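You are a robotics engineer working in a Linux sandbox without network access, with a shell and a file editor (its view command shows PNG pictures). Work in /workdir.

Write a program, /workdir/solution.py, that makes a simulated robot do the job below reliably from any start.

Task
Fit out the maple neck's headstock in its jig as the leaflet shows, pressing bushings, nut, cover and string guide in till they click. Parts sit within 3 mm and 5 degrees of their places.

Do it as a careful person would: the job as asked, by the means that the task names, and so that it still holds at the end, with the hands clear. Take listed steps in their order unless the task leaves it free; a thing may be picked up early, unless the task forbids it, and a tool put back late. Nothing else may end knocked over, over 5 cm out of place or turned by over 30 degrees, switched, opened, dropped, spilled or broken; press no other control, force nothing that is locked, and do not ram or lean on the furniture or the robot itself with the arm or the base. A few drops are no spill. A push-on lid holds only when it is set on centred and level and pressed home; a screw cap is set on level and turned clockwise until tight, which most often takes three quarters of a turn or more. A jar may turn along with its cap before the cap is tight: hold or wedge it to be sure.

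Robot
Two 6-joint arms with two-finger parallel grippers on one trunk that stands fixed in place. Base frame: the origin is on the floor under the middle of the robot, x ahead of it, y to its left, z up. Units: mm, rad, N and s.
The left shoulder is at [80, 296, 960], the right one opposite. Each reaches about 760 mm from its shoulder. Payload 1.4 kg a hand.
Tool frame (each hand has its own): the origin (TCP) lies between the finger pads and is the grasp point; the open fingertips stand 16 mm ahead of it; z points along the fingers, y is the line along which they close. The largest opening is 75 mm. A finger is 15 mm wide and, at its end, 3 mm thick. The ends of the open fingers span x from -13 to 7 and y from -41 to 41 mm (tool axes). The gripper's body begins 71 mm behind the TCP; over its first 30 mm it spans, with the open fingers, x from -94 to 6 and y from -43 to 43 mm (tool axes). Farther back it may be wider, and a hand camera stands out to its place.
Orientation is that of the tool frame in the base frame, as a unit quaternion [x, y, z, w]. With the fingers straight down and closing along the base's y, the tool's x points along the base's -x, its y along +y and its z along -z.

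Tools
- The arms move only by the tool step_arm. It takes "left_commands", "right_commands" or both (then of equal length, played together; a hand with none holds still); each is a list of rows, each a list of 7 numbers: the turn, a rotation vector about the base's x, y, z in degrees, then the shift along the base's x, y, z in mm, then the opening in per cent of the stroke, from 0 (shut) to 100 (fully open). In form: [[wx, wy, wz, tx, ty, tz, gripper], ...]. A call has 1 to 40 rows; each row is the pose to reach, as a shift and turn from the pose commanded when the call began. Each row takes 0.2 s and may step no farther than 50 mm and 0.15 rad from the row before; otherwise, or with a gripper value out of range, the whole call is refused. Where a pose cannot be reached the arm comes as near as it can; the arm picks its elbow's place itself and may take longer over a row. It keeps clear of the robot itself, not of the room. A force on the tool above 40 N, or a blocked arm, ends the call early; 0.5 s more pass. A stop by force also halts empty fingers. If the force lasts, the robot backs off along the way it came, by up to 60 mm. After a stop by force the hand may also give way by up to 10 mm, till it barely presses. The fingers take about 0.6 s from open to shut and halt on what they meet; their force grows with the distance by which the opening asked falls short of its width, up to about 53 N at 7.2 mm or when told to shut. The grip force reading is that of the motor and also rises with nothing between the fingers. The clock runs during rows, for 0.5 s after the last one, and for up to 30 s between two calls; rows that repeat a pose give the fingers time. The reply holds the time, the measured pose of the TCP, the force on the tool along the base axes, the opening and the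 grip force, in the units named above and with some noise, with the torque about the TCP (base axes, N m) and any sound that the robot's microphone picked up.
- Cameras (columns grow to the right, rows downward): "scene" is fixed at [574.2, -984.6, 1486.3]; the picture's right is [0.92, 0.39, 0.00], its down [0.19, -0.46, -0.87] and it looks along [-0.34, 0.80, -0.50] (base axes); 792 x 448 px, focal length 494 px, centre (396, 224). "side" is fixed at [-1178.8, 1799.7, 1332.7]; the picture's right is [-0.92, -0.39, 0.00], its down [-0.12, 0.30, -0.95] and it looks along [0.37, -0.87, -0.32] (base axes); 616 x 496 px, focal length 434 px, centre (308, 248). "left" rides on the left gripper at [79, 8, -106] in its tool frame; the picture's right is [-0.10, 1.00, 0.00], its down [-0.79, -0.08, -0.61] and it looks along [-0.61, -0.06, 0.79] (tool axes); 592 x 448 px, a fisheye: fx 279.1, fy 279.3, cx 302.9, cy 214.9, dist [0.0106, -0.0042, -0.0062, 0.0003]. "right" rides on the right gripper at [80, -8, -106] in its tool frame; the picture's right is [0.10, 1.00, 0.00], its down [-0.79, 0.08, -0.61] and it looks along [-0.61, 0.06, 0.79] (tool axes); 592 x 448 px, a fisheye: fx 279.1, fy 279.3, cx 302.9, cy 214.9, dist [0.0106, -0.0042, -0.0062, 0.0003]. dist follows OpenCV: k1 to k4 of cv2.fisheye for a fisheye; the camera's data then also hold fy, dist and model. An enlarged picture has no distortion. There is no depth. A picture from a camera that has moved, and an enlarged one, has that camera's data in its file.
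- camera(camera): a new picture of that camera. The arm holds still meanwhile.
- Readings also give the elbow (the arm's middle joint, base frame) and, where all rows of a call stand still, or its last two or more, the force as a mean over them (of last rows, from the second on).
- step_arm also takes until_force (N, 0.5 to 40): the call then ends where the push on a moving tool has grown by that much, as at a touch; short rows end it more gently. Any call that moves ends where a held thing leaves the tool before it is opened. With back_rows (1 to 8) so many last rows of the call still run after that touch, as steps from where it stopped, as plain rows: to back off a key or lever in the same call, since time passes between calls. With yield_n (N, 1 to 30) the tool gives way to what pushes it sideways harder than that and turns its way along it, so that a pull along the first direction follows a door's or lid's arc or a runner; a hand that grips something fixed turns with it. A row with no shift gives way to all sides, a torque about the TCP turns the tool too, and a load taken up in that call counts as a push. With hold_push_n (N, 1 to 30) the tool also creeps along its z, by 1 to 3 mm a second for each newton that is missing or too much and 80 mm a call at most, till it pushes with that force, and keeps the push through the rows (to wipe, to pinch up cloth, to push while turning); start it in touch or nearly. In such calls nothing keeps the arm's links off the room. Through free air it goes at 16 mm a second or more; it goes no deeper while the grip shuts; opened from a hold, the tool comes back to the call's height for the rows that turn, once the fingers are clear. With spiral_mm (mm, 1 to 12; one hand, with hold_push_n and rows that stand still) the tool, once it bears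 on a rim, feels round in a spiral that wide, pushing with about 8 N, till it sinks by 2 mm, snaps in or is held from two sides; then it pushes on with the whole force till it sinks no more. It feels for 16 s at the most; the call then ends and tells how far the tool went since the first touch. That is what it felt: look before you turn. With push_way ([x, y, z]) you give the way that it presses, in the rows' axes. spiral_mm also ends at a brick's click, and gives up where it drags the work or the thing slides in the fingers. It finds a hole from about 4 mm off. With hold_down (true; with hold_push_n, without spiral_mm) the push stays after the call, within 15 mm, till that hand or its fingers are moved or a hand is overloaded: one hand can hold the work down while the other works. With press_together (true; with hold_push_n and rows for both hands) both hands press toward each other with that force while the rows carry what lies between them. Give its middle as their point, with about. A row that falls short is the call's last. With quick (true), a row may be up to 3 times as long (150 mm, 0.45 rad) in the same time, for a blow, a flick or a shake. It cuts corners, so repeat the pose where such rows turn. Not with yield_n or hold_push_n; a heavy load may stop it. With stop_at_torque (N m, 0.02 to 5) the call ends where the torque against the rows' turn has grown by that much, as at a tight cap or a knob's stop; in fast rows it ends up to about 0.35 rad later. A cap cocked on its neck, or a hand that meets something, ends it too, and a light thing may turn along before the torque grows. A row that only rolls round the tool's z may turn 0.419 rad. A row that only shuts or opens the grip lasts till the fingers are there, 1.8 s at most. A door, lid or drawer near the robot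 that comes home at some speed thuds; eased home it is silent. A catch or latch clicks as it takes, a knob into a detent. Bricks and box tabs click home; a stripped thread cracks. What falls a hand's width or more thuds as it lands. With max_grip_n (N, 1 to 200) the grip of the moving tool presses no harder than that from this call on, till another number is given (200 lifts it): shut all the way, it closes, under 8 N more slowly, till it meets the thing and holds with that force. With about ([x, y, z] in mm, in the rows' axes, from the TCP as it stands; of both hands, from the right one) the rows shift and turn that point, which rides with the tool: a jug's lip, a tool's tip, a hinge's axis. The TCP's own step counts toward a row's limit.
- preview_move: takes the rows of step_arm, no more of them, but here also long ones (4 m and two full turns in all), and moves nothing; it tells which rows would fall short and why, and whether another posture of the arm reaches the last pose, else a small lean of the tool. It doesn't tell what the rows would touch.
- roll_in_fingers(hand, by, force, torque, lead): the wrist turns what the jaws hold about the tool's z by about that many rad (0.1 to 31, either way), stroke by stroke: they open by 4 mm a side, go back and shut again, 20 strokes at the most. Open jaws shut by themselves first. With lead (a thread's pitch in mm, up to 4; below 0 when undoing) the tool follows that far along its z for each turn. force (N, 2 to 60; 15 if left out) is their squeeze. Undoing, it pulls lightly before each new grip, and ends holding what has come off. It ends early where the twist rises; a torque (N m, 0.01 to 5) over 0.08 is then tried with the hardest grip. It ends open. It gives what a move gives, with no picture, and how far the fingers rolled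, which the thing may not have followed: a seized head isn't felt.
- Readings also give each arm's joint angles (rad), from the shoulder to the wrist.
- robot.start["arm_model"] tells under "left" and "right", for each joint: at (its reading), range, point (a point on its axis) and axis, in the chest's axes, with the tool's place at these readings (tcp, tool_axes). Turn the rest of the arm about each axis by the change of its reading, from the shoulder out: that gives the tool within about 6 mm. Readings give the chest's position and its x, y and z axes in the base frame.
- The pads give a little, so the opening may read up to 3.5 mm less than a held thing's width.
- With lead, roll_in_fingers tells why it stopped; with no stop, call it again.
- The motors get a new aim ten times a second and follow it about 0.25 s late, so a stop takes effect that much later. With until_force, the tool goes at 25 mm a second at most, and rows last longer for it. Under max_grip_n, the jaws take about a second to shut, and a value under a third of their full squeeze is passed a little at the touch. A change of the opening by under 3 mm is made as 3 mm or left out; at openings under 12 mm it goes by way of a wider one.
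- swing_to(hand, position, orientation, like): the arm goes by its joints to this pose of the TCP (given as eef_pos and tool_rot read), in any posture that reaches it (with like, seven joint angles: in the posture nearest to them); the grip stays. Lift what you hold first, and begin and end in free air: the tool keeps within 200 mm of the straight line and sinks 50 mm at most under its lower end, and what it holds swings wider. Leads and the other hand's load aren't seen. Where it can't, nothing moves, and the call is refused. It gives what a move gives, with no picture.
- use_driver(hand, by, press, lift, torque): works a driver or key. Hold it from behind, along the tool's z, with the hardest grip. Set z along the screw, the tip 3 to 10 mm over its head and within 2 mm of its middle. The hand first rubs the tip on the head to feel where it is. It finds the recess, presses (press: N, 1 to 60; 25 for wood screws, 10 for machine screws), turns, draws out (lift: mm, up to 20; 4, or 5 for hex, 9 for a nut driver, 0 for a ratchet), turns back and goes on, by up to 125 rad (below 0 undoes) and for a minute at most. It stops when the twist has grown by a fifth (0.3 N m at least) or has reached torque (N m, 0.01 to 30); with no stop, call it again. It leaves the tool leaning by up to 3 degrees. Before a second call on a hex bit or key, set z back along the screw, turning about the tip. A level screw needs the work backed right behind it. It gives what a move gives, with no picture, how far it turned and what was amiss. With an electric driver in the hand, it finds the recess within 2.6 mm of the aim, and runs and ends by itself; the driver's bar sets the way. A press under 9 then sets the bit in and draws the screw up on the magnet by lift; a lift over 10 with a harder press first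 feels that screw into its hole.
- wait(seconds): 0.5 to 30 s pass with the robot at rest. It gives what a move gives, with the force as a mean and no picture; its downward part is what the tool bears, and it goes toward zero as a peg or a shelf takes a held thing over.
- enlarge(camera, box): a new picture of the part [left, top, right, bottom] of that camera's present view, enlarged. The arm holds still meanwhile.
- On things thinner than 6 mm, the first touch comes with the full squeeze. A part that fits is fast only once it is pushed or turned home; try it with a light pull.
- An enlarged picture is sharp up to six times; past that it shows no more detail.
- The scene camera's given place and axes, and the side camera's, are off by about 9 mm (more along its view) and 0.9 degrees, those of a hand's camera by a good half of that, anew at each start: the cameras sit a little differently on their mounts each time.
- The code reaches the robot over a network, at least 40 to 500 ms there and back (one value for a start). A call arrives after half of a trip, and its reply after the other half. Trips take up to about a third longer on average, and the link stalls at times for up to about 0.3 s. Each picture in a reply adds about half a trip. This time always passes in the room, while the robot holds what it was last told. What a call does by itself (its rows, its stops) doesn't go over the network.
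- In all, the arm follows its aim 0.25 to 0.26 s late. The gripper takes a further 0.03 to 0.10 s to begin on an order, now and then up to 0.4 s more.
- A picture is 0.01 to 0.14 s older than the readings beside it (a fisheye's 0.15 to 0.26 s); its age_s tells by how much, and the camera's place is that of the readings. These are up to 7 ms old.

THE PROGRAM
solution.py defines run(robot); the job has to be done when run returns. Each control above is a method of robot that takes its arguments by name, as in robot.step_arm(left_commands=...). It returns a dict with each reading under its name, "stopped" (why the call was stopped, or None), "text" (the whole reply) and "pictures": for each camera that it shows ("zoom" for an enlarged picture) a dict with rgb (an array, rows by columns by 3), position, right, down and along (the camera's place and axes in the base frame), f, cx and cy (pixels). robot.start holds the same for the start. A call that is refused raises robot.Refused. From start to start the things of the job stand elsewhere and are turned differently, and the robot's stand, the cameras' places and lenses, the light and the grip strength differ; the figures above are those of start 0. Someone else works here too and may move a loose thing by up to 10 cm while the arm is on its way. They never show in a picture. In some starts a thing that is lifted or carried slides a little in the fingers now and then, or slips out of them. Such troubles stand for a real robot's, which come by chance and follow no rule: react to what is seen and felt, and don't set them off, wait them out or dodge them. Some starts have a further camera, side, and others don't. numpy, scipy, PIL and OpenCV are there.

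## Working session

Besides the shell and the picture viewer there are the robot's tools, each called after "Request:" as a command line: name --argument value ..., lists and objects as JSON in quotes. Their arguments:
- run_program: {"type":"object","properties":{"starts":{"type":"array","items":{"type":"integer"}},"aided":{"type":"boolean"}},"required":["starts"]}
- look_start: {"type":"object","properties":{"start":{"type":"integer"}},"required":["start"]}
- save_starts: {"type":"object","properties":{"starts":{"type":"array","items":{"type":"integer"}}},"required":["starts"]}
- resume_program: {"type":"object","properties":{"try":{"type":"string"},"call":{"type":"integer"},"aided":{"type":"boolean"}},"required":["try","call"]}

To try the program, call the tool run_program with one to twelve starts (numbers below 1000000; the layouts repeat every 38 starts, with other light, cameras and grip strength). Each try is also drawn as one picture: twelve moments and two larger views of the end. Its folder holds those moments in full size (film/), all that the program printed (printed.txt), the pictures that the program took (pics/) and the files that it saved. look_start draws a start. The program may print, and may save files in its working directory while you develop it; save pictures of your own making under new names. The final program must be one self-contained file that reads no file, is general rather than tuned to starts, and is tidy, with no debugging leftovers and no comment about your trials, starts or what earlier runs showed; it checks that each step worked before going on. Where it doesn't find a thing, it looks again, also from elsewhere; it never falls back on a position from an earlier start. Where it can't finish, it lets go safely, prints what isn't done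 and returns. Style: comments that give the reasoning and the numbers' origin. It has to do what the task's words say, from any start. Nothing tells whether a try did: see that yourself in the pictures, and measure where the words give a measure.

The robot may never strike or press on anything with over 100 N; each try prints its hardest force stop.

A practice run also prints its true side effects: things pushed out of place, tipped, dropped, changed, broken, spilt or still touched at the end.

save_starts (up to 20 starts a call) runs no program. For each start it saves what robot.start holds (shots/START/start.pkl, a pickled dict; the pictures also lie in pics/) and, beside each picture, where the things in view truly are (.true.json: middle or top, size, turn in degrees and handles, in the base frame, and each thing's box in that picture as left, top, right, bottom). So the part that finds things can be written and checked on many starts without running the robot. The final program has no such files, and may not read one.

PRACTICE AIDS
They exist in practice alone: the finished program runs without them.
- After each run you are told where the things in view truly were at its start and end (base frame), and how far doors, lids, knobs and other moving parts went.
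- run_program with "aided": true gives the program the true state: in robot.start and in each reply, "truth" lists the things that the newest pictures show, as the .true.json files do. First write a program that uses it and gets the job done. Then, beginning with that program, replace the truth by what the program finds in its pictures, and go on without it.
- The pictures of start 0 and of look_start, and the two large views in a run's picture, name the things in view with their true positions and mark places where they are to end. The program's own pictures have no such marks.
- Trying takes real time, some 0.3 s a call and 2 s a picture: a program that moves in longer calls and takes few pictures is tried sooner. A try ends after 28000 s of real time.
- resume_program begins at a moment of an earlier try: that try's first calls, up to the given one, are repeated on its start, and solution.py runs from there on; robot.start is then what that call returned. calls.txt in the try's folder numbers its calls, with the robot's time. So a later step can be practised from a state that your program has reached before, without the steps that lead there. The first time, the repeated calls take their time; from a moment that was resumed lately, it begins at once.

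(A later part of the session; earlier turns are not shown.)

```bash
cd /workdir; mkdir -p dev v; cat > dev/mont.py <<'EOF'
import sys,glob
from PIL import Image, ImageDraw
def mont(files,out,cols=3,scale=1.0,rot=False):
    ims=[Image.open(f).convert('RGB') for f in files]
    if rot: ims=[i.rotate(180) for i in ims]
    ims=[i.resize((int(i.width*scale),int(i.height*scale)),Image.LANCZOS) for i in ims]
    w=max(i.width for i in ims);h=max(i.height for i in ims)
    rows=(len(ims)+cols-1)//cols
    M=Image.new('RGB',(w*cols,h*rows))
    for k,i in enumerate(ims):
        d=ImageDraw.Draw(i); d.text((3,3),'/'.join(files[k].split('/')[-3:]).replace('pics/',''),fill=(255,0,0))
        M.paste(i,((k%cols)*w,(k//cols)*h))
    M.save(out)
if __name__=='__main__':
    a=sys.argv[1:]
    rot=False
    if a[0]=='-r': rot=True;a=a[1:]
    mont(a[3:],a[0],int(a[1]),float(a[2]),rot)
EOF
python3 dev/mont.py -r v/a.png 3 1 $(ls -r runs/004_start0/pics/*zoom.png)
```

```text
(no output)
```

View /workdir/v/a.png

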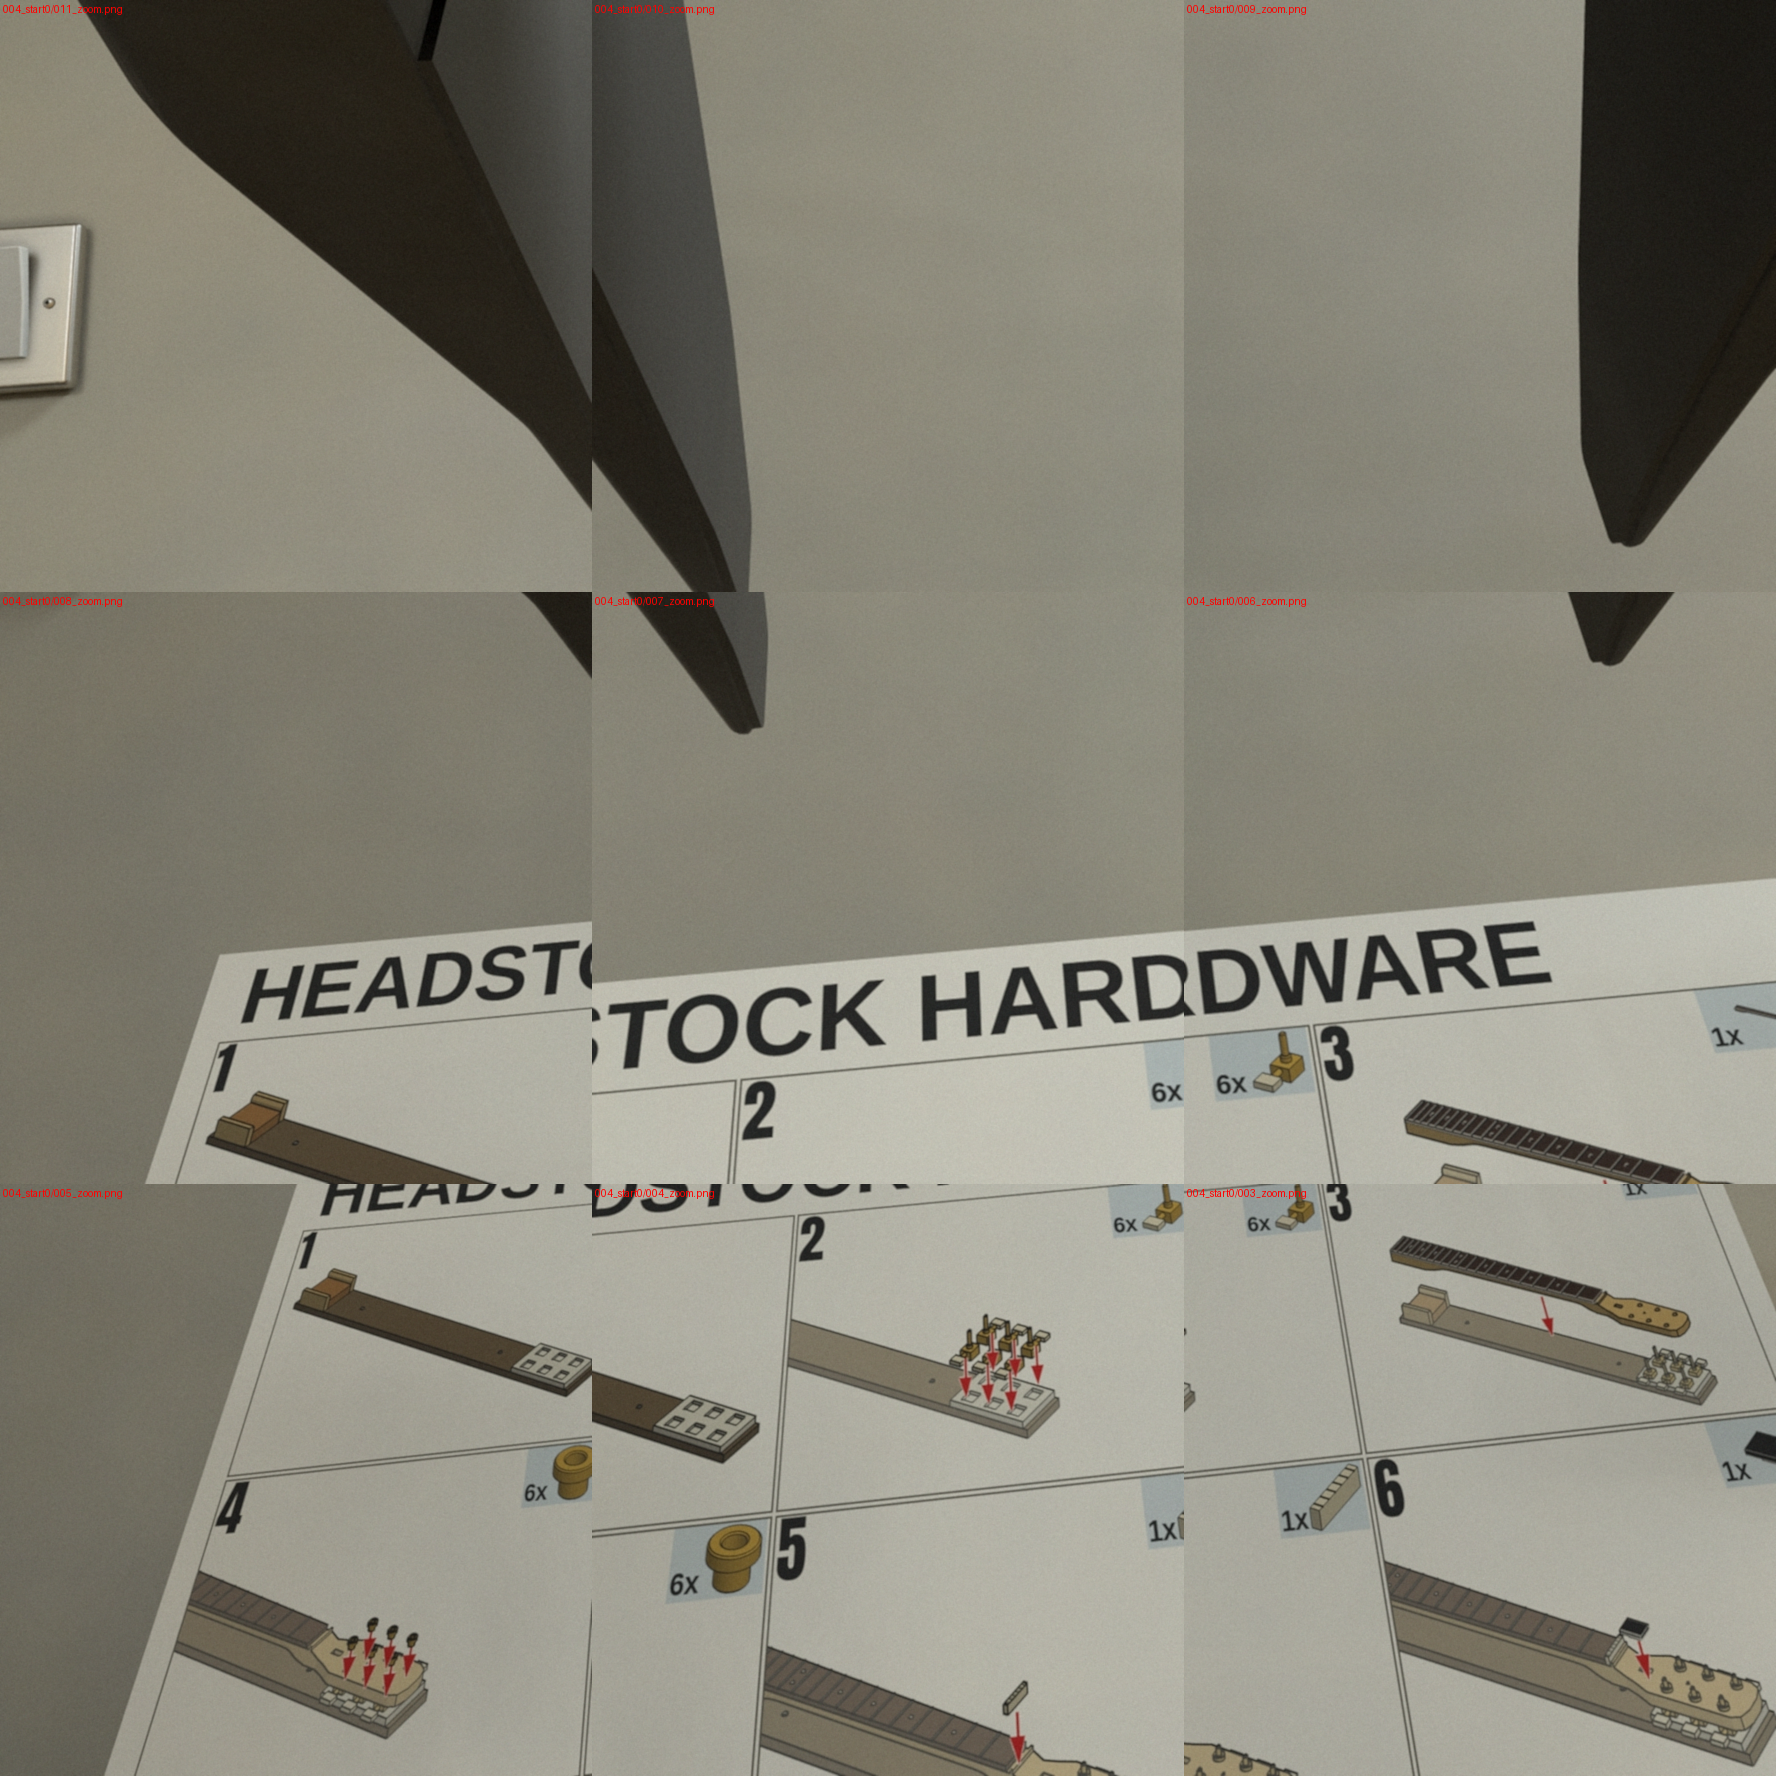

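```bash
cd /workdir; cat > dev/tab.py <<'EOF'
import json,glob,pickle,numpy as np
for s in range(20):
    seen={}
    for f in glob.glob(f'shots/{s}/pics/*.true.json'):
        for t in json.load(open(f))['things']:
            seen[(t['name'],tuple(t['centre']))]=t
    st=pickle.load(open(f'shots/{s}/start.pkl','rb'))
    print('==',s,'L',st['left_eef_pos'],'R',st['right_eef_pos'],'scene',st['pictures']['scene']['position'],list(st['pictures']))
    by={}
    for (n,c),t in seen.items(): by.setdefault(n,[]).append(t)
    for n,l in by.items():
        print('  ',n[-12:],l[0]['size'],' '.join('(%d,%d,%d|%d%s)'%(*t['centre'],t['yaw'],'' if not t['tilt'] else ' T%d'%t['tilt']) for t in l))
EOF
python3 dev/tab.py; python3 dev/mont.py v/a.png 4 0.6 $(for s in $(seq 0 19); do echo shots/$s/pics/000_scene.png; done)
```

```text
== 0 L [347.3, 240.8, 1007.5] R [291.6, -410.6, 969.8] scene [ 574.2 -984.6 1486.3] ['scene', 'right', 'left', 'side']
   d maple neck [646.0, 72.0, 27.0] (406,137,753|-90)
   machine head [18.0, 48.0, 40.0] (500,94,760|-75) (508,4,760|-113) (575,-28,760|179) (534,-140,760|-105) (704,-242,760|-175) (530,-186,760|97)
   gold bushing [14.0, 14.0, 11.0] (537,444,757|-85) (525,413,757|-90) (525,376,757|-90) (535,343,757|-84) (523,311,757|-77) (514,262,757|-92)
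   ss rod cover [30.0, 24.0, 11.0] (525,215,753|-90)
   string guide [12.0, 12.0, 19.0] (525,173,753|-90)
   e string nut [6.0, 43.0, 11.0] (525,137,757|-90)
== 1 L [310.2, 131.0, 971.8] R [299.0, -147.8, 971.3] scene [-1274.6 -1134.3  2064.6] ['scene', 'right', 'left', 'side']
   d maple neck [646.0, 72.0, 27.0] (375,-33,753|-88)
   machine head [18.0, 48.0, 40.0] (459,-73,760|143) (493,-153,760|-99) (466,-207,760|-97) (499,-258,760|-122) (639,-431,760|34) (481,-359,760|-99)
   gold bushing [14.0, 14.0, 11.0] (465,310,757|-96) (464,259,757|-92) (483,220,757|16) (475,189,757|-90) (463,145,757|-84) (475,115,757|-90)
   ss rod cover [30.0, 24.0, 11.0] (475,65,753|-90)
   string guide [12.0, 12.0, 19.0] (475,23,753|-90)
== 2 L [254.0, 468.7, 1008.7] R [268.8, -453.7, 1004.1] scene [-1374.5 -1126.7  1922.6] ['scene', 'right', 'left', 'side']
   d maple neck [646.0, 72.0, 27.0] (417,-57,753|-92)
   machine head [18.0, 48.0, 40.0] (565,137,760|175) (543,-101,760|167) (512,-13,760|-131) (555,-394,760|-144) (543,-184,760|16) (536,-269,760|109)
   gold bushing [14.0, 14.0, 11.0] (511,359,757|-85) (531,308,757|-77) (526,269,757|-88) (525,239,757|-90) (535,207,757|-81) (528,157,757|-87)
   ss rod cover [30.0, 24.0, 11.0] (525,115,753|-90)
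   string guide [12.0, 12.0, 19.0] (525,73,753|-90)
   e string nut [6.0, 43.0, 11.0] (525,37,757|-90)
== 3 L [261.9, 463.8, 969.0] R [309.7, -124.2, 972.3] scene [ 871.8  427.2 2165.1] ['scene', 'right', 'left', 'side']
   d maple neck [646.0, 72.0, 27.0] (415,17,753|-91)
   machine head [18.0, 48.0, 40.0] (540,-34,760|-6) (502,-92,760|-88) (507,-156,760|-99) (531,-198,760|-89) (550,-254,760|-53) (515,-380,760|90)
   gold bushing [14.0, 14.0, 11.0] (512,362,757|-92) (523,326,757|-98) (530,295,757|-95) (525,239,757|-89) (514,202,757|-96) (533,168,757|-83)
   ss rod cover [30.0, 24.0, 11.0] (525,115,753|-90)
   string guide [12.0, 12.0, 19.0] (525,73,753|-90)
   e string nut [6.0, 43.0, 11.0] (525,37,757|-90)
== 4 L [295.9, 150.9, 970.6] R [268.7, -57.1, 971.9] scene [ 675.  1060.4 2096.7] ['scene', 'right', 'left', 'side']
   d maple neck [646.0, 72.0, 27.0] (380,52,753|-90)
   machine head [18.0, 48.0, 40.0] (493,11,760|142) (469,-43,760|-100) (463,-97,760|-88) (312,-87,760|175) (419,-328,760|145) (474,-198,760|96)
   gold bushing [14.0, 14.0, 11.0] (483,404,757|-85) (476,371,757|-101) (483,320,757|-92) (475,289,757|-90) (487,255,757|-93) (475,215,757|-90)
   ss rod cover [30.0, 24.0, 11.0] (475,165,753|-90)
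   string guide [12.0, 12.0, 19.0] (475,123,753|-90)
   e string nut [6.0, 43.0, 11.0] (475,87,757|-90)
== 5 L [302.3, 141.5, 972.0] R [306.4, -129.1, 971.7] scene [-1016.2 -1223.9  2065.6] ['scene', 'right', 'left', 'side']
   d maple neck [646.0, 72.0, 27.0] (307,2,753|-90)
   machine head [18.0, 48.0, 40.0] (445,-334,760|-18) (453,-18,760|96) (395,-259,760|-86) (392,-187,760|165) (401,-122,760|-62) (469,-120,760|-167)
   gold bushing [14.0, 14.0, 11.0] (430,362,757|-78) (430,326,757|-86) (418,292,757|-94) (418,246,757|-94) (419,209,757|-96) (415,155,757|-96)
   ss rod cover [30.0, 24.0, 11.0] (425,115,753|-90)
   string guide [12.0, 12.0, 19.0] (425,73,753|-90)
   e string nut [6.0, 43.0, 11.0] (425,37,757|-90)
== 6 L [243.6, 478.7, 1019.0] R [251.3, -103.5, 1018.7] scene [ 676.2 1152.9 2080.1] ['scene', 'right', 'left', 'side']
   d maple neck [646.0, 72.0, 27.0] (424,-28,753|-93)
   machine head [18.0, 48.0, 40.0] (522,28,760|149) (536,-42,760|-130) (535,-105,760|-87) (522,-143,760|-82) (605,-316,760|-76) (535,-246,760|132)
   gold bushing [14.0, 14.0, 11.0] (517,399,757|-92) (511,366,757|-92) (532,325,757|-93) (525,289,757|-90) (525,252,757|-90) (513,219,757|-86)
   ss rod cover [30.0, 24.0, 11.0] (525,165,753|-90)
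   e string nut [6.0, 43.0, 11.0] (525,87,757|-90)
== 7 L [264.8, 462.1, 970.0] R [298.5, -149.1, 1014.4] scene [ 766.2  786.4 2171.8] ['scene', 'right', 'left', 'side']
   d maple neck [646.0, 72.0, 27.0] (356,-10,753|-90)
   machine head [18.0, 48.0, 40.0] (440,-75,760|11) (441,4,760|75) (433,-139,760|-82) (464,-190,760|115) (460,-272,760|10) (528,-369,760|-35)
   gold bushing [14.0, 14.0, 11.0] (465,355,757|-84) (469,321,757|-104) (466,274,757|-90) (475,239,757|-90) (487,208,757|-89) (481,157,757|-86)
   ss rod cover [30.0, 24.0, 11.0] (475,115,753|-90)
   string guide [12.0, 12.0, 19.0] (475,73,753|-90)
   e string nut [6.0, 43.0, 11.0] (475,37,757|-90)
== 8 L [265.8, 59.4, 972.5] R [287.0, -171.3, 1031.8] scene [ 688.4  153.8 2196.6] ['scene', 'right', 'left', 'side']
   d maple neck [646.0, 72.0, 27.0] (273,-46,753|-90)
   machine head [18.0, 48.0, 40.0] (366,-180,760|-64) (350,-118,760|-170) (296,-419,760|89) (363,-255,760|-81) (373,-324,760|-87) (515,-427,760|115)
   gold bushing [14.0, 14.0, 11.0] (385,303,757|-98) (364,261,757|-93) (375,226,757|-90) (363,193,757|-85) (383,149,757|-78) (375,115,757|-90)
   ss rod cover [30.0, 24.0, 11.0] (375,65,753|-90)
   string guide [12.0, 12.0, 19.0] (375,23,753|-90)
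   e string nut [6.0, 43.0, 11.0] (375,-13,757|-90)
== 9 L [318.1, 107.4, 971.4] R [309.8, -124.3, 972.1] scene [ 733.8 1014.7 1978.9] ['scene', 'right', 'left', 'side']
   d maple neck [646.0, 72.0, 27.0] (277,29,753|-88)
   machine head [18.0, 48.0, 40.0] (418,-6,760|-169) (376,-95,760|-123) (293,-360,760|155) (377,-235,760|-93) (411,-396,760|-70) (385,-335,760|15)
   gold bushing [14.0, 14.0, 11.0] (383,350,757|-97) (361,309,757|-91) (375,276,757|-90) (367,234,757|-86) (367,200,757|-91) (375,165,757|-90)
   ss rod cover [30.0, 24.0, 11.0] (375,115,753|-90)
   string guide [12.0, 12.0, 19.0] (375,73,753|-90)
   e string nut [6.0, 43.0, 11.0] (375,37,757|-90)
== 10 L [248.8, 475.9, 968.7] R [312.8, -115.7, 991.5] scene [ 844.  1148.2 1885. ] ['scene', 'right', 'left', 'side']
   d maple neck [646.0, 72.0, 27.0] (378,-29,753|-91)
   machine head [18.0, 48.0, 40.0] (512,14,760|-173) (463,9,760|148) (480,-121,760|-121) (479,-189,760|140) (465,-55,760|98) (601,-330,760|-103)
   gold bushing [14.0, 14.0, 11.0] (475,414,757|-94) (488,381,757|-86) (472,339,757|-87) (483,301,757|-82) (469,257,757|-84) (486,220,757|-89)
   ss rod cover [30.0, 24.0, 11.0] (475,165,753|-90)
   string guide [12.0, 12.0, 19.0] (475,123,753|-90)
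   e string nut [6.0, 43.0, 11.0] (475,87,757|-90)
== 11 L [287.9, 421.8, 967.4] R [317.2, -234.3, 1027.6] scene [ 815.5  407.7 2075.5] ['scene', 'right', 'left', 'side']
   d maple neck [646.0, 72.0, 27.0] (317,-125,753|-92)
   machine head [18.0, 48.0, 40.0] (441,-124,760|-30) (395,-211,760|-9) (449,-223,760|-113) (430,-288,760|-102) (421,-505,760|-119) (409,-346,760|-157)
   gold bushing [14.0, 14.0, 11.0] (434,245,757|-94) (425,213,757|-90) (425,176,757|-90) (425,139,757|-90) (419,107,757|-98) (432,68,757|-88)
   ss rod cover [30.0, 24.0, 11.0] (425,15,753|-90)
   string guide [12.0, 12.0, 19.0] (425,-27,753|-90)
   e string nut [6.0, 43.0, 11.0] (425,-66,757|-92)
== 12 L [260.7, 79.7, 1009.8] R [300.0, -147.1, 971.4] scene [ 661.4 1143.2 1974. ] ['scene', 'right', 'left', 'side']
   d maple neck [646.0, 72.0, 27.0] (329,-32,753|-90)
   machine head [18.0, 48.0, 40.0] (441,-13,760|35) (457,-152,760|73) (406,-230,760|166) (434,-373,760|18) (414,-91,760|-73) (441,-283,760|-83)
   gold bushing [14.0, 14.0, 11.0] (431,360,757|-143) (423,323,757|-93) (424,286,757|-84) (425,239,757|-90) (434,196,757|-92) (426,155,757|-90)
   ss rod cover [30.0, 24.0, 11.0] (425,115,753|-90)
   string guide [12.0, 12.0, 19.0] (425,73,753|-90)
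   e string nut [6.0, 43.0, 11.0] (425,37,757|-90)
== 13 L [275.5, 441.7, 969.2] R [295.2, -156.8, 1007.7] scene [ 901.7 1134.5 1828. ] ['scene', 'right', 'left', 'side']
   d maple neck [646.0, 72.0, 27.0] (414,-51,753|-89)
   machine head [18.0, 48.0, 40.0] (527,-97,760|174) (500,-150,760|-94) (562,-196,763|-47 T8) (500,-240,760|26) (529,-347,760|-31) (446,-434,760|117)
   gold bushing [14.0, 14.0, 11.0] (516,293,757|-89) (525,263,757|-90) (533,227,757|-98) (525,189,757|-90) (525,152,757|-90) (538,111,757|-93)
   ss rod cover [30.0, 24.0, 11.0] (525,65,753|-90)
   string guide [12.0, 12.0, 19.0] (525,23,753|-90)
   e string nut [6.0, 43.0, 11.0] (525,-13,757|-90)
== 14 L [342.0, 195.8, 971.0] R [266.2, -451.2, 968.5] scene [ -352.5 -1491.1  1907.8] ['scene', 'right', 'left', 'side']
   d maple neck [646.0, 72.0, 27.0] (434,33,753|-91)
   machine head [18.0, 48.0, 40.0] (524,-58,760|-109) (554,-156,760|-178) (536,-5,760|-80) (527,-208,760|96) (512,-323,760|-154) (435,-392,760|-151)
   gold bushing [14.0, 14.0, 11.0] (518,356,757|-76) (525,313,757|-88) (529,283,757|-99) (535,246,757|-90) (525,202,757|-90) (517,159,757|-74)
   ss rod cover [30.0, 24.0, 11.0] (525,115,753|-90)
   string guide [12.0, 12.0, 19.0] (525,73,753|-90)
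   e string nut [6.0, 43.0, 11.0] (525,37,757|-90)
== 15 L [323.6, 92.2, 971.8] R [286.7, -170.3, 1027.2] scene [   18.3 -1253.3  1341.8] ['scene', 'right', 'left', 'side']
   d maple neck [646.0, 72.0, 27.0] (322,-10,753|-91)
   machine head [18.0, 48.0, 40.0] (412,-43,760|-155) (418,-111,760|-89) (493,-387,760|58) (453,-214,760|-24) (413,-323,760|-88) (347,-393,760|-123)
   gold bushing [14.0, 14.0, 11.0] (425,350,757|-90) (425,313,757|-90) (425,276,757|-104) (425,239,757|-90) (419,196,757|-96) (433,162,757|-96)
   ss rod cover [30.0, 24.0, 11.0] (425,115,753|-90)
   string guide [12.0, 12.0, 19.0] (425,73,753|-90)
   e string nut [6.0, 43.0, 11.0] (425,37,757|-90)
== 16 L [275.5, 443.6, 995.6] R [342.2, -197.6, 971.2] scene [ 763.   465.2 2108. ] ['scene', 'right', 'left', 'side']
   d maple neck [646.0, 72.0, 27.0] (314,1,753|-89)
   machine head [18.0, 48.0, 40.0] (412,-97,760|-89) (432,-156,760|-90) (429,-240,760|27) (415,-396,760|-105) (412,-312,760|-99) (438,-353,760|-89)
   gold bushing [14.0, 14.0, 11.0] (434,308,757|-94) (431,275,757|-101) (425,226,757|-90) (416,196,757|-92) (431,165,757|-100) (417,119,757|-96)
   ss rod cover [30.0, 24.0, 11.0] (425,65,753|-90)
   string guide [12.0, 12.0, 19.0] (425,23,753|-90)
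   e string nut [6.0, 43.0, 11.0] (425,-13,757|-90)
== 17 L [274.2, 451.3, 969.2] R [307.6, -126.8, 1011.8] scene [ -499.9 -1184.7  1737.2] ['scene', 'right', 'left', 'side']
   d maple neck [646.0, 72.0, 27.0] (433,-63,753|-90)
   machine head [18.0, 48.0, 40.0] (532,-236,760|-67) (528,-143,760|123) (370,-122,760|-177) (448,-451,760|-64) (664,-429,760|-55) (551,-362,760|125)
   gold bushing [14.0, 14.0, 11.0] (518,301,757|-88) (523,270,757|-88) (513,239,757|-82) (537,201,757|-92) (525,152,757|-90) (512,108,757|-93)
   ss rod cover [30.0, 24.0, 11.0] (525,65,753|-90)
   string guide [12.0, 12.0, 19.0] (525,23,753|-90)
   e string nut [6.0, 43.0, 11.0] (525,-13,757|-90)
== 18 L [265.8, 454.5, 1011.8] R [297.4, -150.6, 1007.5] scene [ 336.1 -939.6 1858.9] ['scene', 'right', 'left', 'side']
   d maple neck [646.0, 72.0, 27.0] (382,-55,753|-88)
   machine head [18.0, 48.0, 40.0] (526,-150,764|-157 T11) (468,-126,760|-103) (522,105,760|-2) (474,-236,760|32) (501,-379,760|-7) (368,-440,760|102)
   gold bushing [14.0, 14.0, 11.0] (464,295,757|-82) (467,263,757|-81) (468,232,757|-88) (468,185,757|-85) (463,146,757|-93) (467,103,757|-98)
   ss rod cover [30.0, 24.0, 11.0] (475,65,753|-90)
   string guide [12.0, 12.0, 19.0] (475,23,753|-90)
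   e string nut [6.0, 43.0, 11.0] (475,-13,757|-90)
== 19 L [316.4, 104.7, 972.2] R [297.3, -150.2, 971.0] scene [ -264.2 -1156.4  1804.6] ['scene', 'right', 'left', 'side']
   d maple neck [646.0, 72.0, 27.0] (307,-46,753|-90)
   machine head [18.0, 48.0, 40.0] (424,-55,760|-56) (433,-155,760|169) (414,-331,760|149) (308,-428,760|137) (483,-449,760|-75) (407,-223,760|57)
   gold bushing [14.0, 14.0, 11.0] (431,306,757|-85) (435,263,757|-86) (432,230,757|-90) (411,192,757|-92) (413,155,757|-93) (433,104,757|-93)
   ss rod cover [30.0, 24.0, 11.0] (425,65,753|-90)
   string guide [12.0, 12.0, 19.0] (425,23,753|-90)
   e string nut [6.0, 43.0, 11.0] (425,-13,757|-90)
```

View /workdir/v/a.png

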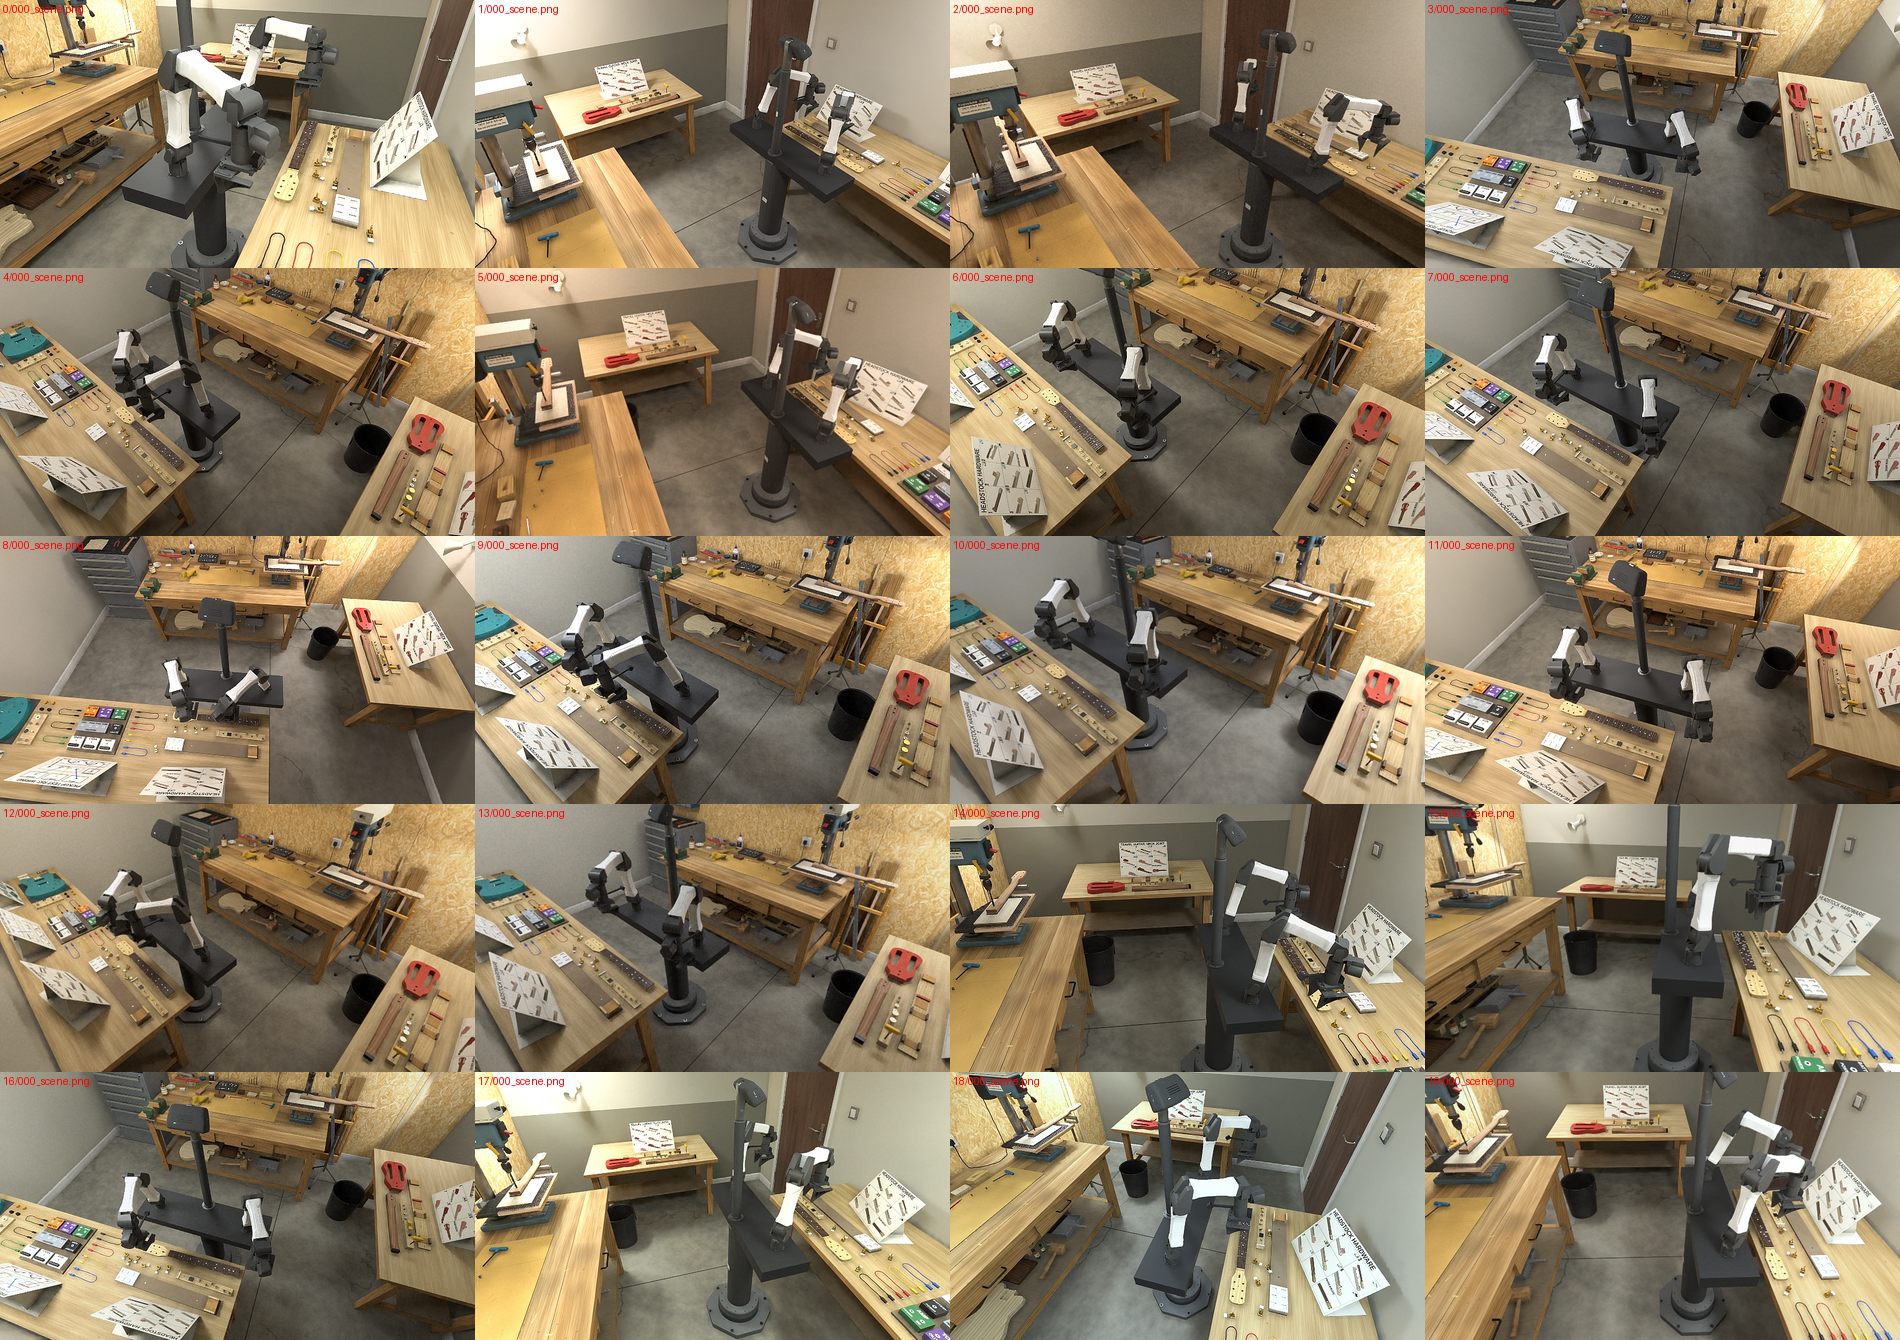

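```bash
cd /workdir; cat runs/004_start0/pics/00[2-5]*.json; cat > solution.py <<'EOF'
import numpy as np, time
from scipy.spatial.transform import Rotation as R
def q(tilt,yaw=0):
    return list((R.from_euler('z',yaw,degrees=True)*R.from_euler('y',-tilt,degrees=True)*R.from_quat([0,1,0,0])).as_quat())
def proj(c,P):
    d=np.array(P,float)-c['position']
    x,y,z=d@c['right'],d@c['down'],d@c['along']
    r=np.hypot(x,y);t=np.arctan2(r,z);k=c['dist']
    td=t*(1+k[0]*t**2+k[1]*t**4+k[2]*t**6+k[3]*t**8)
    return c['cx']+c['f']*td*x/r,c['cy']+c['fy']*td*y/r
def run(robot):
    def look(hand,pos,ori,targets):
        try: r=robot.swing_to(hand=hand,position=pos,orientation=ori)
        except robot.Refused as e: print('refused',pos,e);return
        r=robot.camera(camera=hand); c=r['pictures'][hand]
        print(pos,r[hand+'_eef_pos'],r[hand+'_tool_rot'])
        for P,h in targets:
            u,v=proj(c,P)
            u=np.clip(u,h,592-h);v=np.clip(v,h,448-h)
            robot.enlarge(camera=hand,box=[int(u-h),int(v-h),int(u+h),int(v+h)])
    look('left',[560,330,810],q(0),[([523,311,757],50),([535,343,757],50),([525,376,757],50)])
    look('left',[555,175,810],q(0),[([525,215,753],50),([525,173,753],50),([525,137,757],55)])
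    look('left',[480,175,800],q(30),[([525,215,753],50),([525,173,753],50),([525,137,757],55),([500,94,760],55)])
    look('left',[620,420,830],q(0),[([610,420,760],90)])
    look('left',[347,240,1000],q(0),[])
    look('right',[440,-110,810],q(0),[([406,-130,753],90),([406,-60,753],60),([406,-30,753],60)])
    look('right',[540,-160,820],q(0),[([534,-140,760],55),([530,-186,760],55)])
    look('right',[630,-140,820],q(0),[([620,-140,760],90)])
    r=robot.step_arm(right_commands=[[0,0,0,0,0,20,100]])
    print(r['text'],r['pictures'].keys())
    r=robot.wait(seconds=0.5)
    print(r['text'],r['pictures'].keys())
EOF
```

```text
{"position": [414.4, 197.0, 1041.7], "right": [0.036, 0.9959, 0.0834], "down": [-0.2929, -0.0692, 0.9536], "along": [0.9555, -0.0588, 0.2893], "f": 279.1, "cx": 302.9, "cy": 214.9, "fy": 279.3, "dist": [0.0106, -0.0042, -0.0062, 0.0003], "model": "fisheye", "age_s": 0.172}{"position": [414.4, 197.1, 1041.7], "right": [0.0362, 0.9959, 0.0833], "down": [-0.2929, -0.069, 0.9536], "along": [0.9555, -0.059, 0.2892], "f": 1110.0, "cx": 561.6, "cy": 983.6, "age_s": 0.162}{"position": [414.4, 197.1, 1041.7], "right": [0.0364, 0.9959, 0.0832], "down": [-0.2928, -0.0689, 0.9536], "along": [0.9555, -0.0591, 0.2892], "f": 1145.1, "cx": 104.7, "cy": 996.4, "age_s": 0.158}{"position": [414.4, 197.1, 1041.7], "right": [0.0364, 0.9959, 0.0832], "down": [-0.2928, -0.0689, 0.9536], "along": [0.9555, -0.0591, 0.2892], "f": 906.4, "cx": -256.2, "cy": 920.6, "age_s": 0.181}
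```

Request:
run_program --starts '[0]'

```text
start 0: the program crashed; ended at 1 s after 4 calls; force stops 0; side effects: none; picture: runs/005_start0/film.png
truly, at the start (base frame, mm): fretted maple neck middle [406.0, 137.0, 753.0], turned -90.0 degrees; gold machine head middle [500.0, 94.0, 760.0], turned -75.0 degrees; gold machine head middle [508.0, 4.0, 760.0], turned -113.0 degrees; gold machine head middle [575.0, -28.0, 760.0], turned 179.0 degrees; gold machine head middle [534.0, -140.0, 760.0], turned -105.0 degrees; gold machine head middle [704.0, -242.0, 760.0], turned -175.0 degrees; gold machine head middle [530.0, -186.0, 760.0], turned 97.0 degrees; gold bushing middle [537.0, 444.0, 757.0], turned -85.0 degrees; gold bushing middle [525.0, 413.0, 757.0], turned -90.0 degrees; gold bushing middle [525.0, 376.0, 757.0], turned -90.0 degrees; gold bushing middle [535.0, 343.0, 757.0], turned -84.0 degrees; gold bushing middle [523.0, 311.0, 757.0], turned -77.0 degrees; gold bushing middle [514.0, 262.0, 757.0], turned -92.0 degrees; truss rod cover middle [525.0, 215.0, 753.0], turned -90.0 degrees; silver string guide middle [525.0, 173.0, 753.0], turned -90.0 degrees; white string nut middle [525.0, 137.0, 757.0], turned -90.0 degrees
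truly, at the end (base frame, mm): fretted maple neck middle [406.0, 137.0, 753.0], turned -90.0 degrees; gold machine head middle [500.0, 94.0, 760.0], turned -75.0 degrees; gold machine head middle [508.0, 4.0, 760.0], turned -113.0 degrees; gold machine head middle [575.0, -28.0, 760.0], turned 179.0 degrees; gold machine head middle [534.0, -140.0, 760.0], turned -105.0 degrees; gold machine head middle [704.0, -242.0, 760.0], turned -175.0 degrees; gold machine head middle [530.0, -186.0, 760.0], turned 97.0 degrees; gold bushing middle [537.0, 444.0, 757.0], turned -85.0 degrees; gold bushing middle [525.0, 413.0, 757.0], turned -90.0 degrees; gold bushing middle [525.0, 376.0, 757.0], turned -90.0 degrees; gold bushing middle [535.0, 343.0, 757.0], turned -84.0 degrees; gold bushing middle [523.0, 311.0, 757.0], turned -77.0 degrees; gold bushing middle [514.0, 262.0, 757.0], turned -92.0 degrees; truss rod cover middle [525.0, 215.0, 753.0], turned -90.0 degrees; silver string guide middle [525.0, 173.0, 753.0], turned -90.0 degrees; white string nut middle [525.0, 137.0, 757.0], turned -90.0 degrees
refused [560, 330, 810] it found no way there; nothing moved
refused [555, 175, 810] it found no way there; nothing moved
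Traceback (most recent call last):
  File "solution.py", line 23, in run
    look('left',[480,175,800],q(30),[([525,215,753],50),([525,173,753],50),([525,137,757],55),([500,94,760],55)])
    ~~~~^^^^^^^^^^^^^^^^^^^^^^^^^^^^^^^^^^^^^^^^^^^^^^^^^^^^^^^^^^^^^^^^^^^^^^^^^^^^^^^^^^^^^^^^^^^^^^^^^^^^^^^^^
  File "solution.py", line 16, in look
    print(pos,r[hand+'_eef_pos'],r[hand+'_tool_rot'])
              ~^^^^^^^^^^^^^^^^^
KeyError: 'left_eef_pos'
```

```bash
cd /workdir; cat > dev/kin.py <<'EOF'
import numpy as np, pickle
from scipy.spatial.transform import Rotation as R
def rotv(a,t):
    a=np.asarray(a,float);K=np.array([[0,-a[2],a[1]],[a[2],0,-a[0]],[-a[1],a[0],0]])
    return np.eye(3)+np.sin(t)*K+(1-np.cos(t))*K@K
class Kin:
    def __init__(s,st,hand):
        m=st['arm_model'][hand]; k=[0,1,3,4,5,6]
        s.at=np.array(m['at'])[k]; s.rng=np.array(m['range'])[k]
        C=np.array(st['chest axes']).T; c=np.array(st['chest position'])
        s.pt=np.array(m['point'])[k]@C.T+c; s.ax=np.array(m['axis'])[k]@C.T
        s.ax/=np.linalg.norm(s.ax,axis=1)[:,None]
        s.p=C@m['tcp']+c; s.R=R.from_matrix(C@np.array(m['tool_axes']).T).as_matrix()
    def fk(s,q,full=False):
        M=np.eye(3);t=np.zeros(3);P=[];A=[]
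        for i in range(6):
            P.append(M@s.pt[i]+t);A.append(M@s.ax[i])
            Q=rotv(s.ax[i],q[i]-s.at[i]); t=t+M@(s.pt[i]-Q@s.pt[i]); M=M@Q
        if full: return M@s.p+t,M@s.R,np.array(P),np.array(A)
        return M@s.p+t,M@s.R
    def ik(s,p,Rm,q0=None,margin=0.0):
        q=np.array(s.at if q0 is None else q0,float)
        for it in range(60):
            pp,RR,P,A=s.fk(q,True)
            e=np.r_[p-pp,200*R.from_matrix(Rm@RR.T).as_rotvec()]
            if np.linalg.norm(e)<0.05: break
            J=np.vstack([np.cross(A,pp-P).T,200*A.T])
            d=np.linalg.solve(J.T@J+25*np.eye(6),J.T@e)
            d*=min(1,0.4/np.abs(d).max())
            q=np.clip(q+d,s.rng[:,0]+margin,s.rng[:,1]-margin)
        return q,np.linalg.norm(e)
def ori(tilt,yaw=0,side=0):
    return (R.from_euler('z',yaw,degrees=True)*R.from_euler('x',side,degrees=True)*R.from_euler('y',-tilt,degrees=True)*R.from_quat([0,1,0,0])).as_matrix()
if __name__=='__main__':
    st=pickle.load(open('shots/0/start.pkl','rb'))
    np.set_printoptions(precision=2,suppress=True,linewidth=150)
    for h in ('left','right'):
        K=Kin(st,h)
        print(K.fk([0,0,1.57,0,1.5708,0],True))
    K=Kin(st,'right')
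    for tilt in (0,10,20,30,45,60):
      for yaw in (0,30,60,90,110):
        best=None;q=None
        for x in range(350,850,5):
            q,e=K.ik(np.array([x,-300,770.]),ori(tilt,yaw),q)
            if e<0.5: best=(x,q.copy())
        print(tilt,yaw,best)
EOF
python3 dev/kin.py
```

```text
(array([ 565.21,  300.36, 1240.5 ]), array([[ 0., -0.,  1.],
       [ 0.,  1.,  0.],
       [-1.,  0.,  0.]]), array([[  59.98,  300.12,  919.3 ],
       [  79.99,  300.11,  960.2 ],
       [  79.93,  300.14, 1224.21],
       [ 324.96,  300.25, 1284.35],
       [ 398.85,  300.26, 1323.88],
       [ 434.19,  300.26, 1284.45]]), array([[ 0.,  0., -1.],
       [-0.,  1.,  0.],
       [-0.,  1.,  0.],
       [-0.,  1., -0.],
       [-0., -0.,  1.],
       [-1., -0., -0.]]))
(array([ 565.42, -299.78, 1240.6 ]), array([[ 0., -0.,  1.],
       [-0.,  1.,  0.],
       [-1., -0.,  0.]]), array([[  60.22, -299.88,  919.3 ],
       [  80.28, -299.85,  960.2 ],
       [  80.22, -299.85, 1224.16],
       [ 325.13, -299.72, 1284.4 ],
       [ 399.13, -299.71, 1323.96],
       [ 434.43, -299.76, 1284.48]]), array([[ 0.,  0.,  1.],
       [-0.,  1.,  0.],
       [-0.,  1.,  0.],
       [-0.,  1.,  0.],
       [ 0., -0., -1.],
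       [ 1.,  0.,  0.]]))
0 0 (550, array([-0.  ,  1.46,  0.28,  1.41,  1.57, -0.  ]))
0 30 (555, array([ 0.04,  1.43,  0.33,  1.38,  1.57, -0.48]))
0 60 (570, array([ 0.07,  1.42,  0.35,  1.37,  1.57, -0.98]))
0 90 (590, array([ 0.08,  1.38,  0.43,  1.33,  1.57, -1.49]))
0 110 (605, array([ 0.08,  1.38,  0.44,  1.33,  1.57, -1.84]))
10 0 (590, array([-0.  ,  1.38,  0.42,  1.17,  1.57, -0.  ]))
10 30 (590, array([ 0.01,  1.37,  0.43,  1.19,  1.49, -0.5 ]))
10 60 (590, array([ 0.02,  1.36,  0.45,  1.24,  1.42, -1.02]))
10 90 (590, array([ 0.03,  1.35,  0.48,  1.31,  1.4 , -1.54]))
10 110 (590, array([ 0.03,  1.34,  0.49,  1.36,  1.41, -1.9 ]))
20 0 (635, array([-0.  ,  1.47,  0.24,  1.08,  1.57, -0.  ]))
20 30 (630, array([-0.01,  1.47,  0.24,  1.13,  1.39, -0.51]))
20 60 (610, array([-0.03,  1.34,  0.49,  1.14,  1.27, -1.05]))
20 90 (590, array([-0.03,  1.37,  0.44,  1.35,  1.22, -1.6 ]))
20 110 (575, array([-0.03,  1.36,  0.46,  1.46,  1.25, -1.97]))
30 0 (675, array([-0.  ,  1.41,  0.41,  0.8 ,  1.57, -0.  ]))
30 30 (665, array([-0.04,  1.44,  0.35,  0.9 ,  1.3 , -0.5 ]))
30 60 (630, array([-0.07,  1.36,  0.47,  1.06,  1.1 , -1.06]))
30 90 (585, array([-0.09,  1.36,  0.47,  1.36,  1.05, -1.67]))
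30 110 (555, array([-0.08,  1.35,  0.51,  1.52,  1.1 , -2.06]))
45 0 (735, array([-0.  ,  1.52,  0.29,  0.54,  1.57, -0.  ]))
45 30 (715, array([-0.07,  1.46,  0.4 ,  0.59,  1.16, -0.45]))
45 60 (660, array([-0.13,  1.48,  0.31,  0.99,  0.86, -1.04]))
45 90 (575, array([-0.17,  1.44,  0.38,  1.48,  0.8 , -1.8 ]))
45 110 None
60 0 (780, array([-0.  ,  1.56,  0.4 ,  0.14,  1.57, -0.  ]))
60 30 (755, array([-0.1 ,  1.51,  0.48,  0.21,  1.04, -0.35]))
60 60 (685, array([-0.19,  1.58,  0.24,  0.8 ,  0.61, -0.96]))
60 90 (540, array([-0.25,  1.36,  0.67,  1.51,  0.57, -2.04]))
60 110 None
```

```bash
cd /workdir; python3 - <<'EOF'
import re
s=open('solution.py').read()
a=s.index("    look('left',[560")
s=s[:a].replace("r=robot.camera(camera=hand); c=r['pictures'][hand]","print(r['text'] if 0 else '');c=robot.camera(camera=hand)['pictures'][hand]")+'''
    look('left',[555,330,800],q(20),[([523,311,757],50),([535,343,757],50),([525,376,757],50)])
    look('left',[555,175,800],q(20),[([525,215,753],50),([525,173,753],50),([525,137,757],55)])
    look('left',[500,175,790],q(50),[([525,215,753],50),([525,173,753],50),([525,137,757],55),([500,94,760],55)])
    look('left',[640,420,830],q(30),[([610,420,760],90)])
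    look('left',[347,240,1000],q(0),[])
    look('right',[440,-110,810],q(0),[([406,-130,753],90),([406,-60,753],60),([406,-30,753],60)])
    look('right',[550,-160,820],q(20),[([534,-140,760],55),([530,-186,760],55)])
    look('right',[650,-140,820],q(40),[([620,-140,760],90)])
    r=robot.step_arm(right_commands=[[0,0,0,0,0,20,100]])
    print(r['text'],r['pictures'].keys())
    r=robot.wait(seconds=0.5)
    print(r['text'],r['pictures'].keys())
'''
open('solution.py','w').write(s)
EOF
```

```text
(no output)
```

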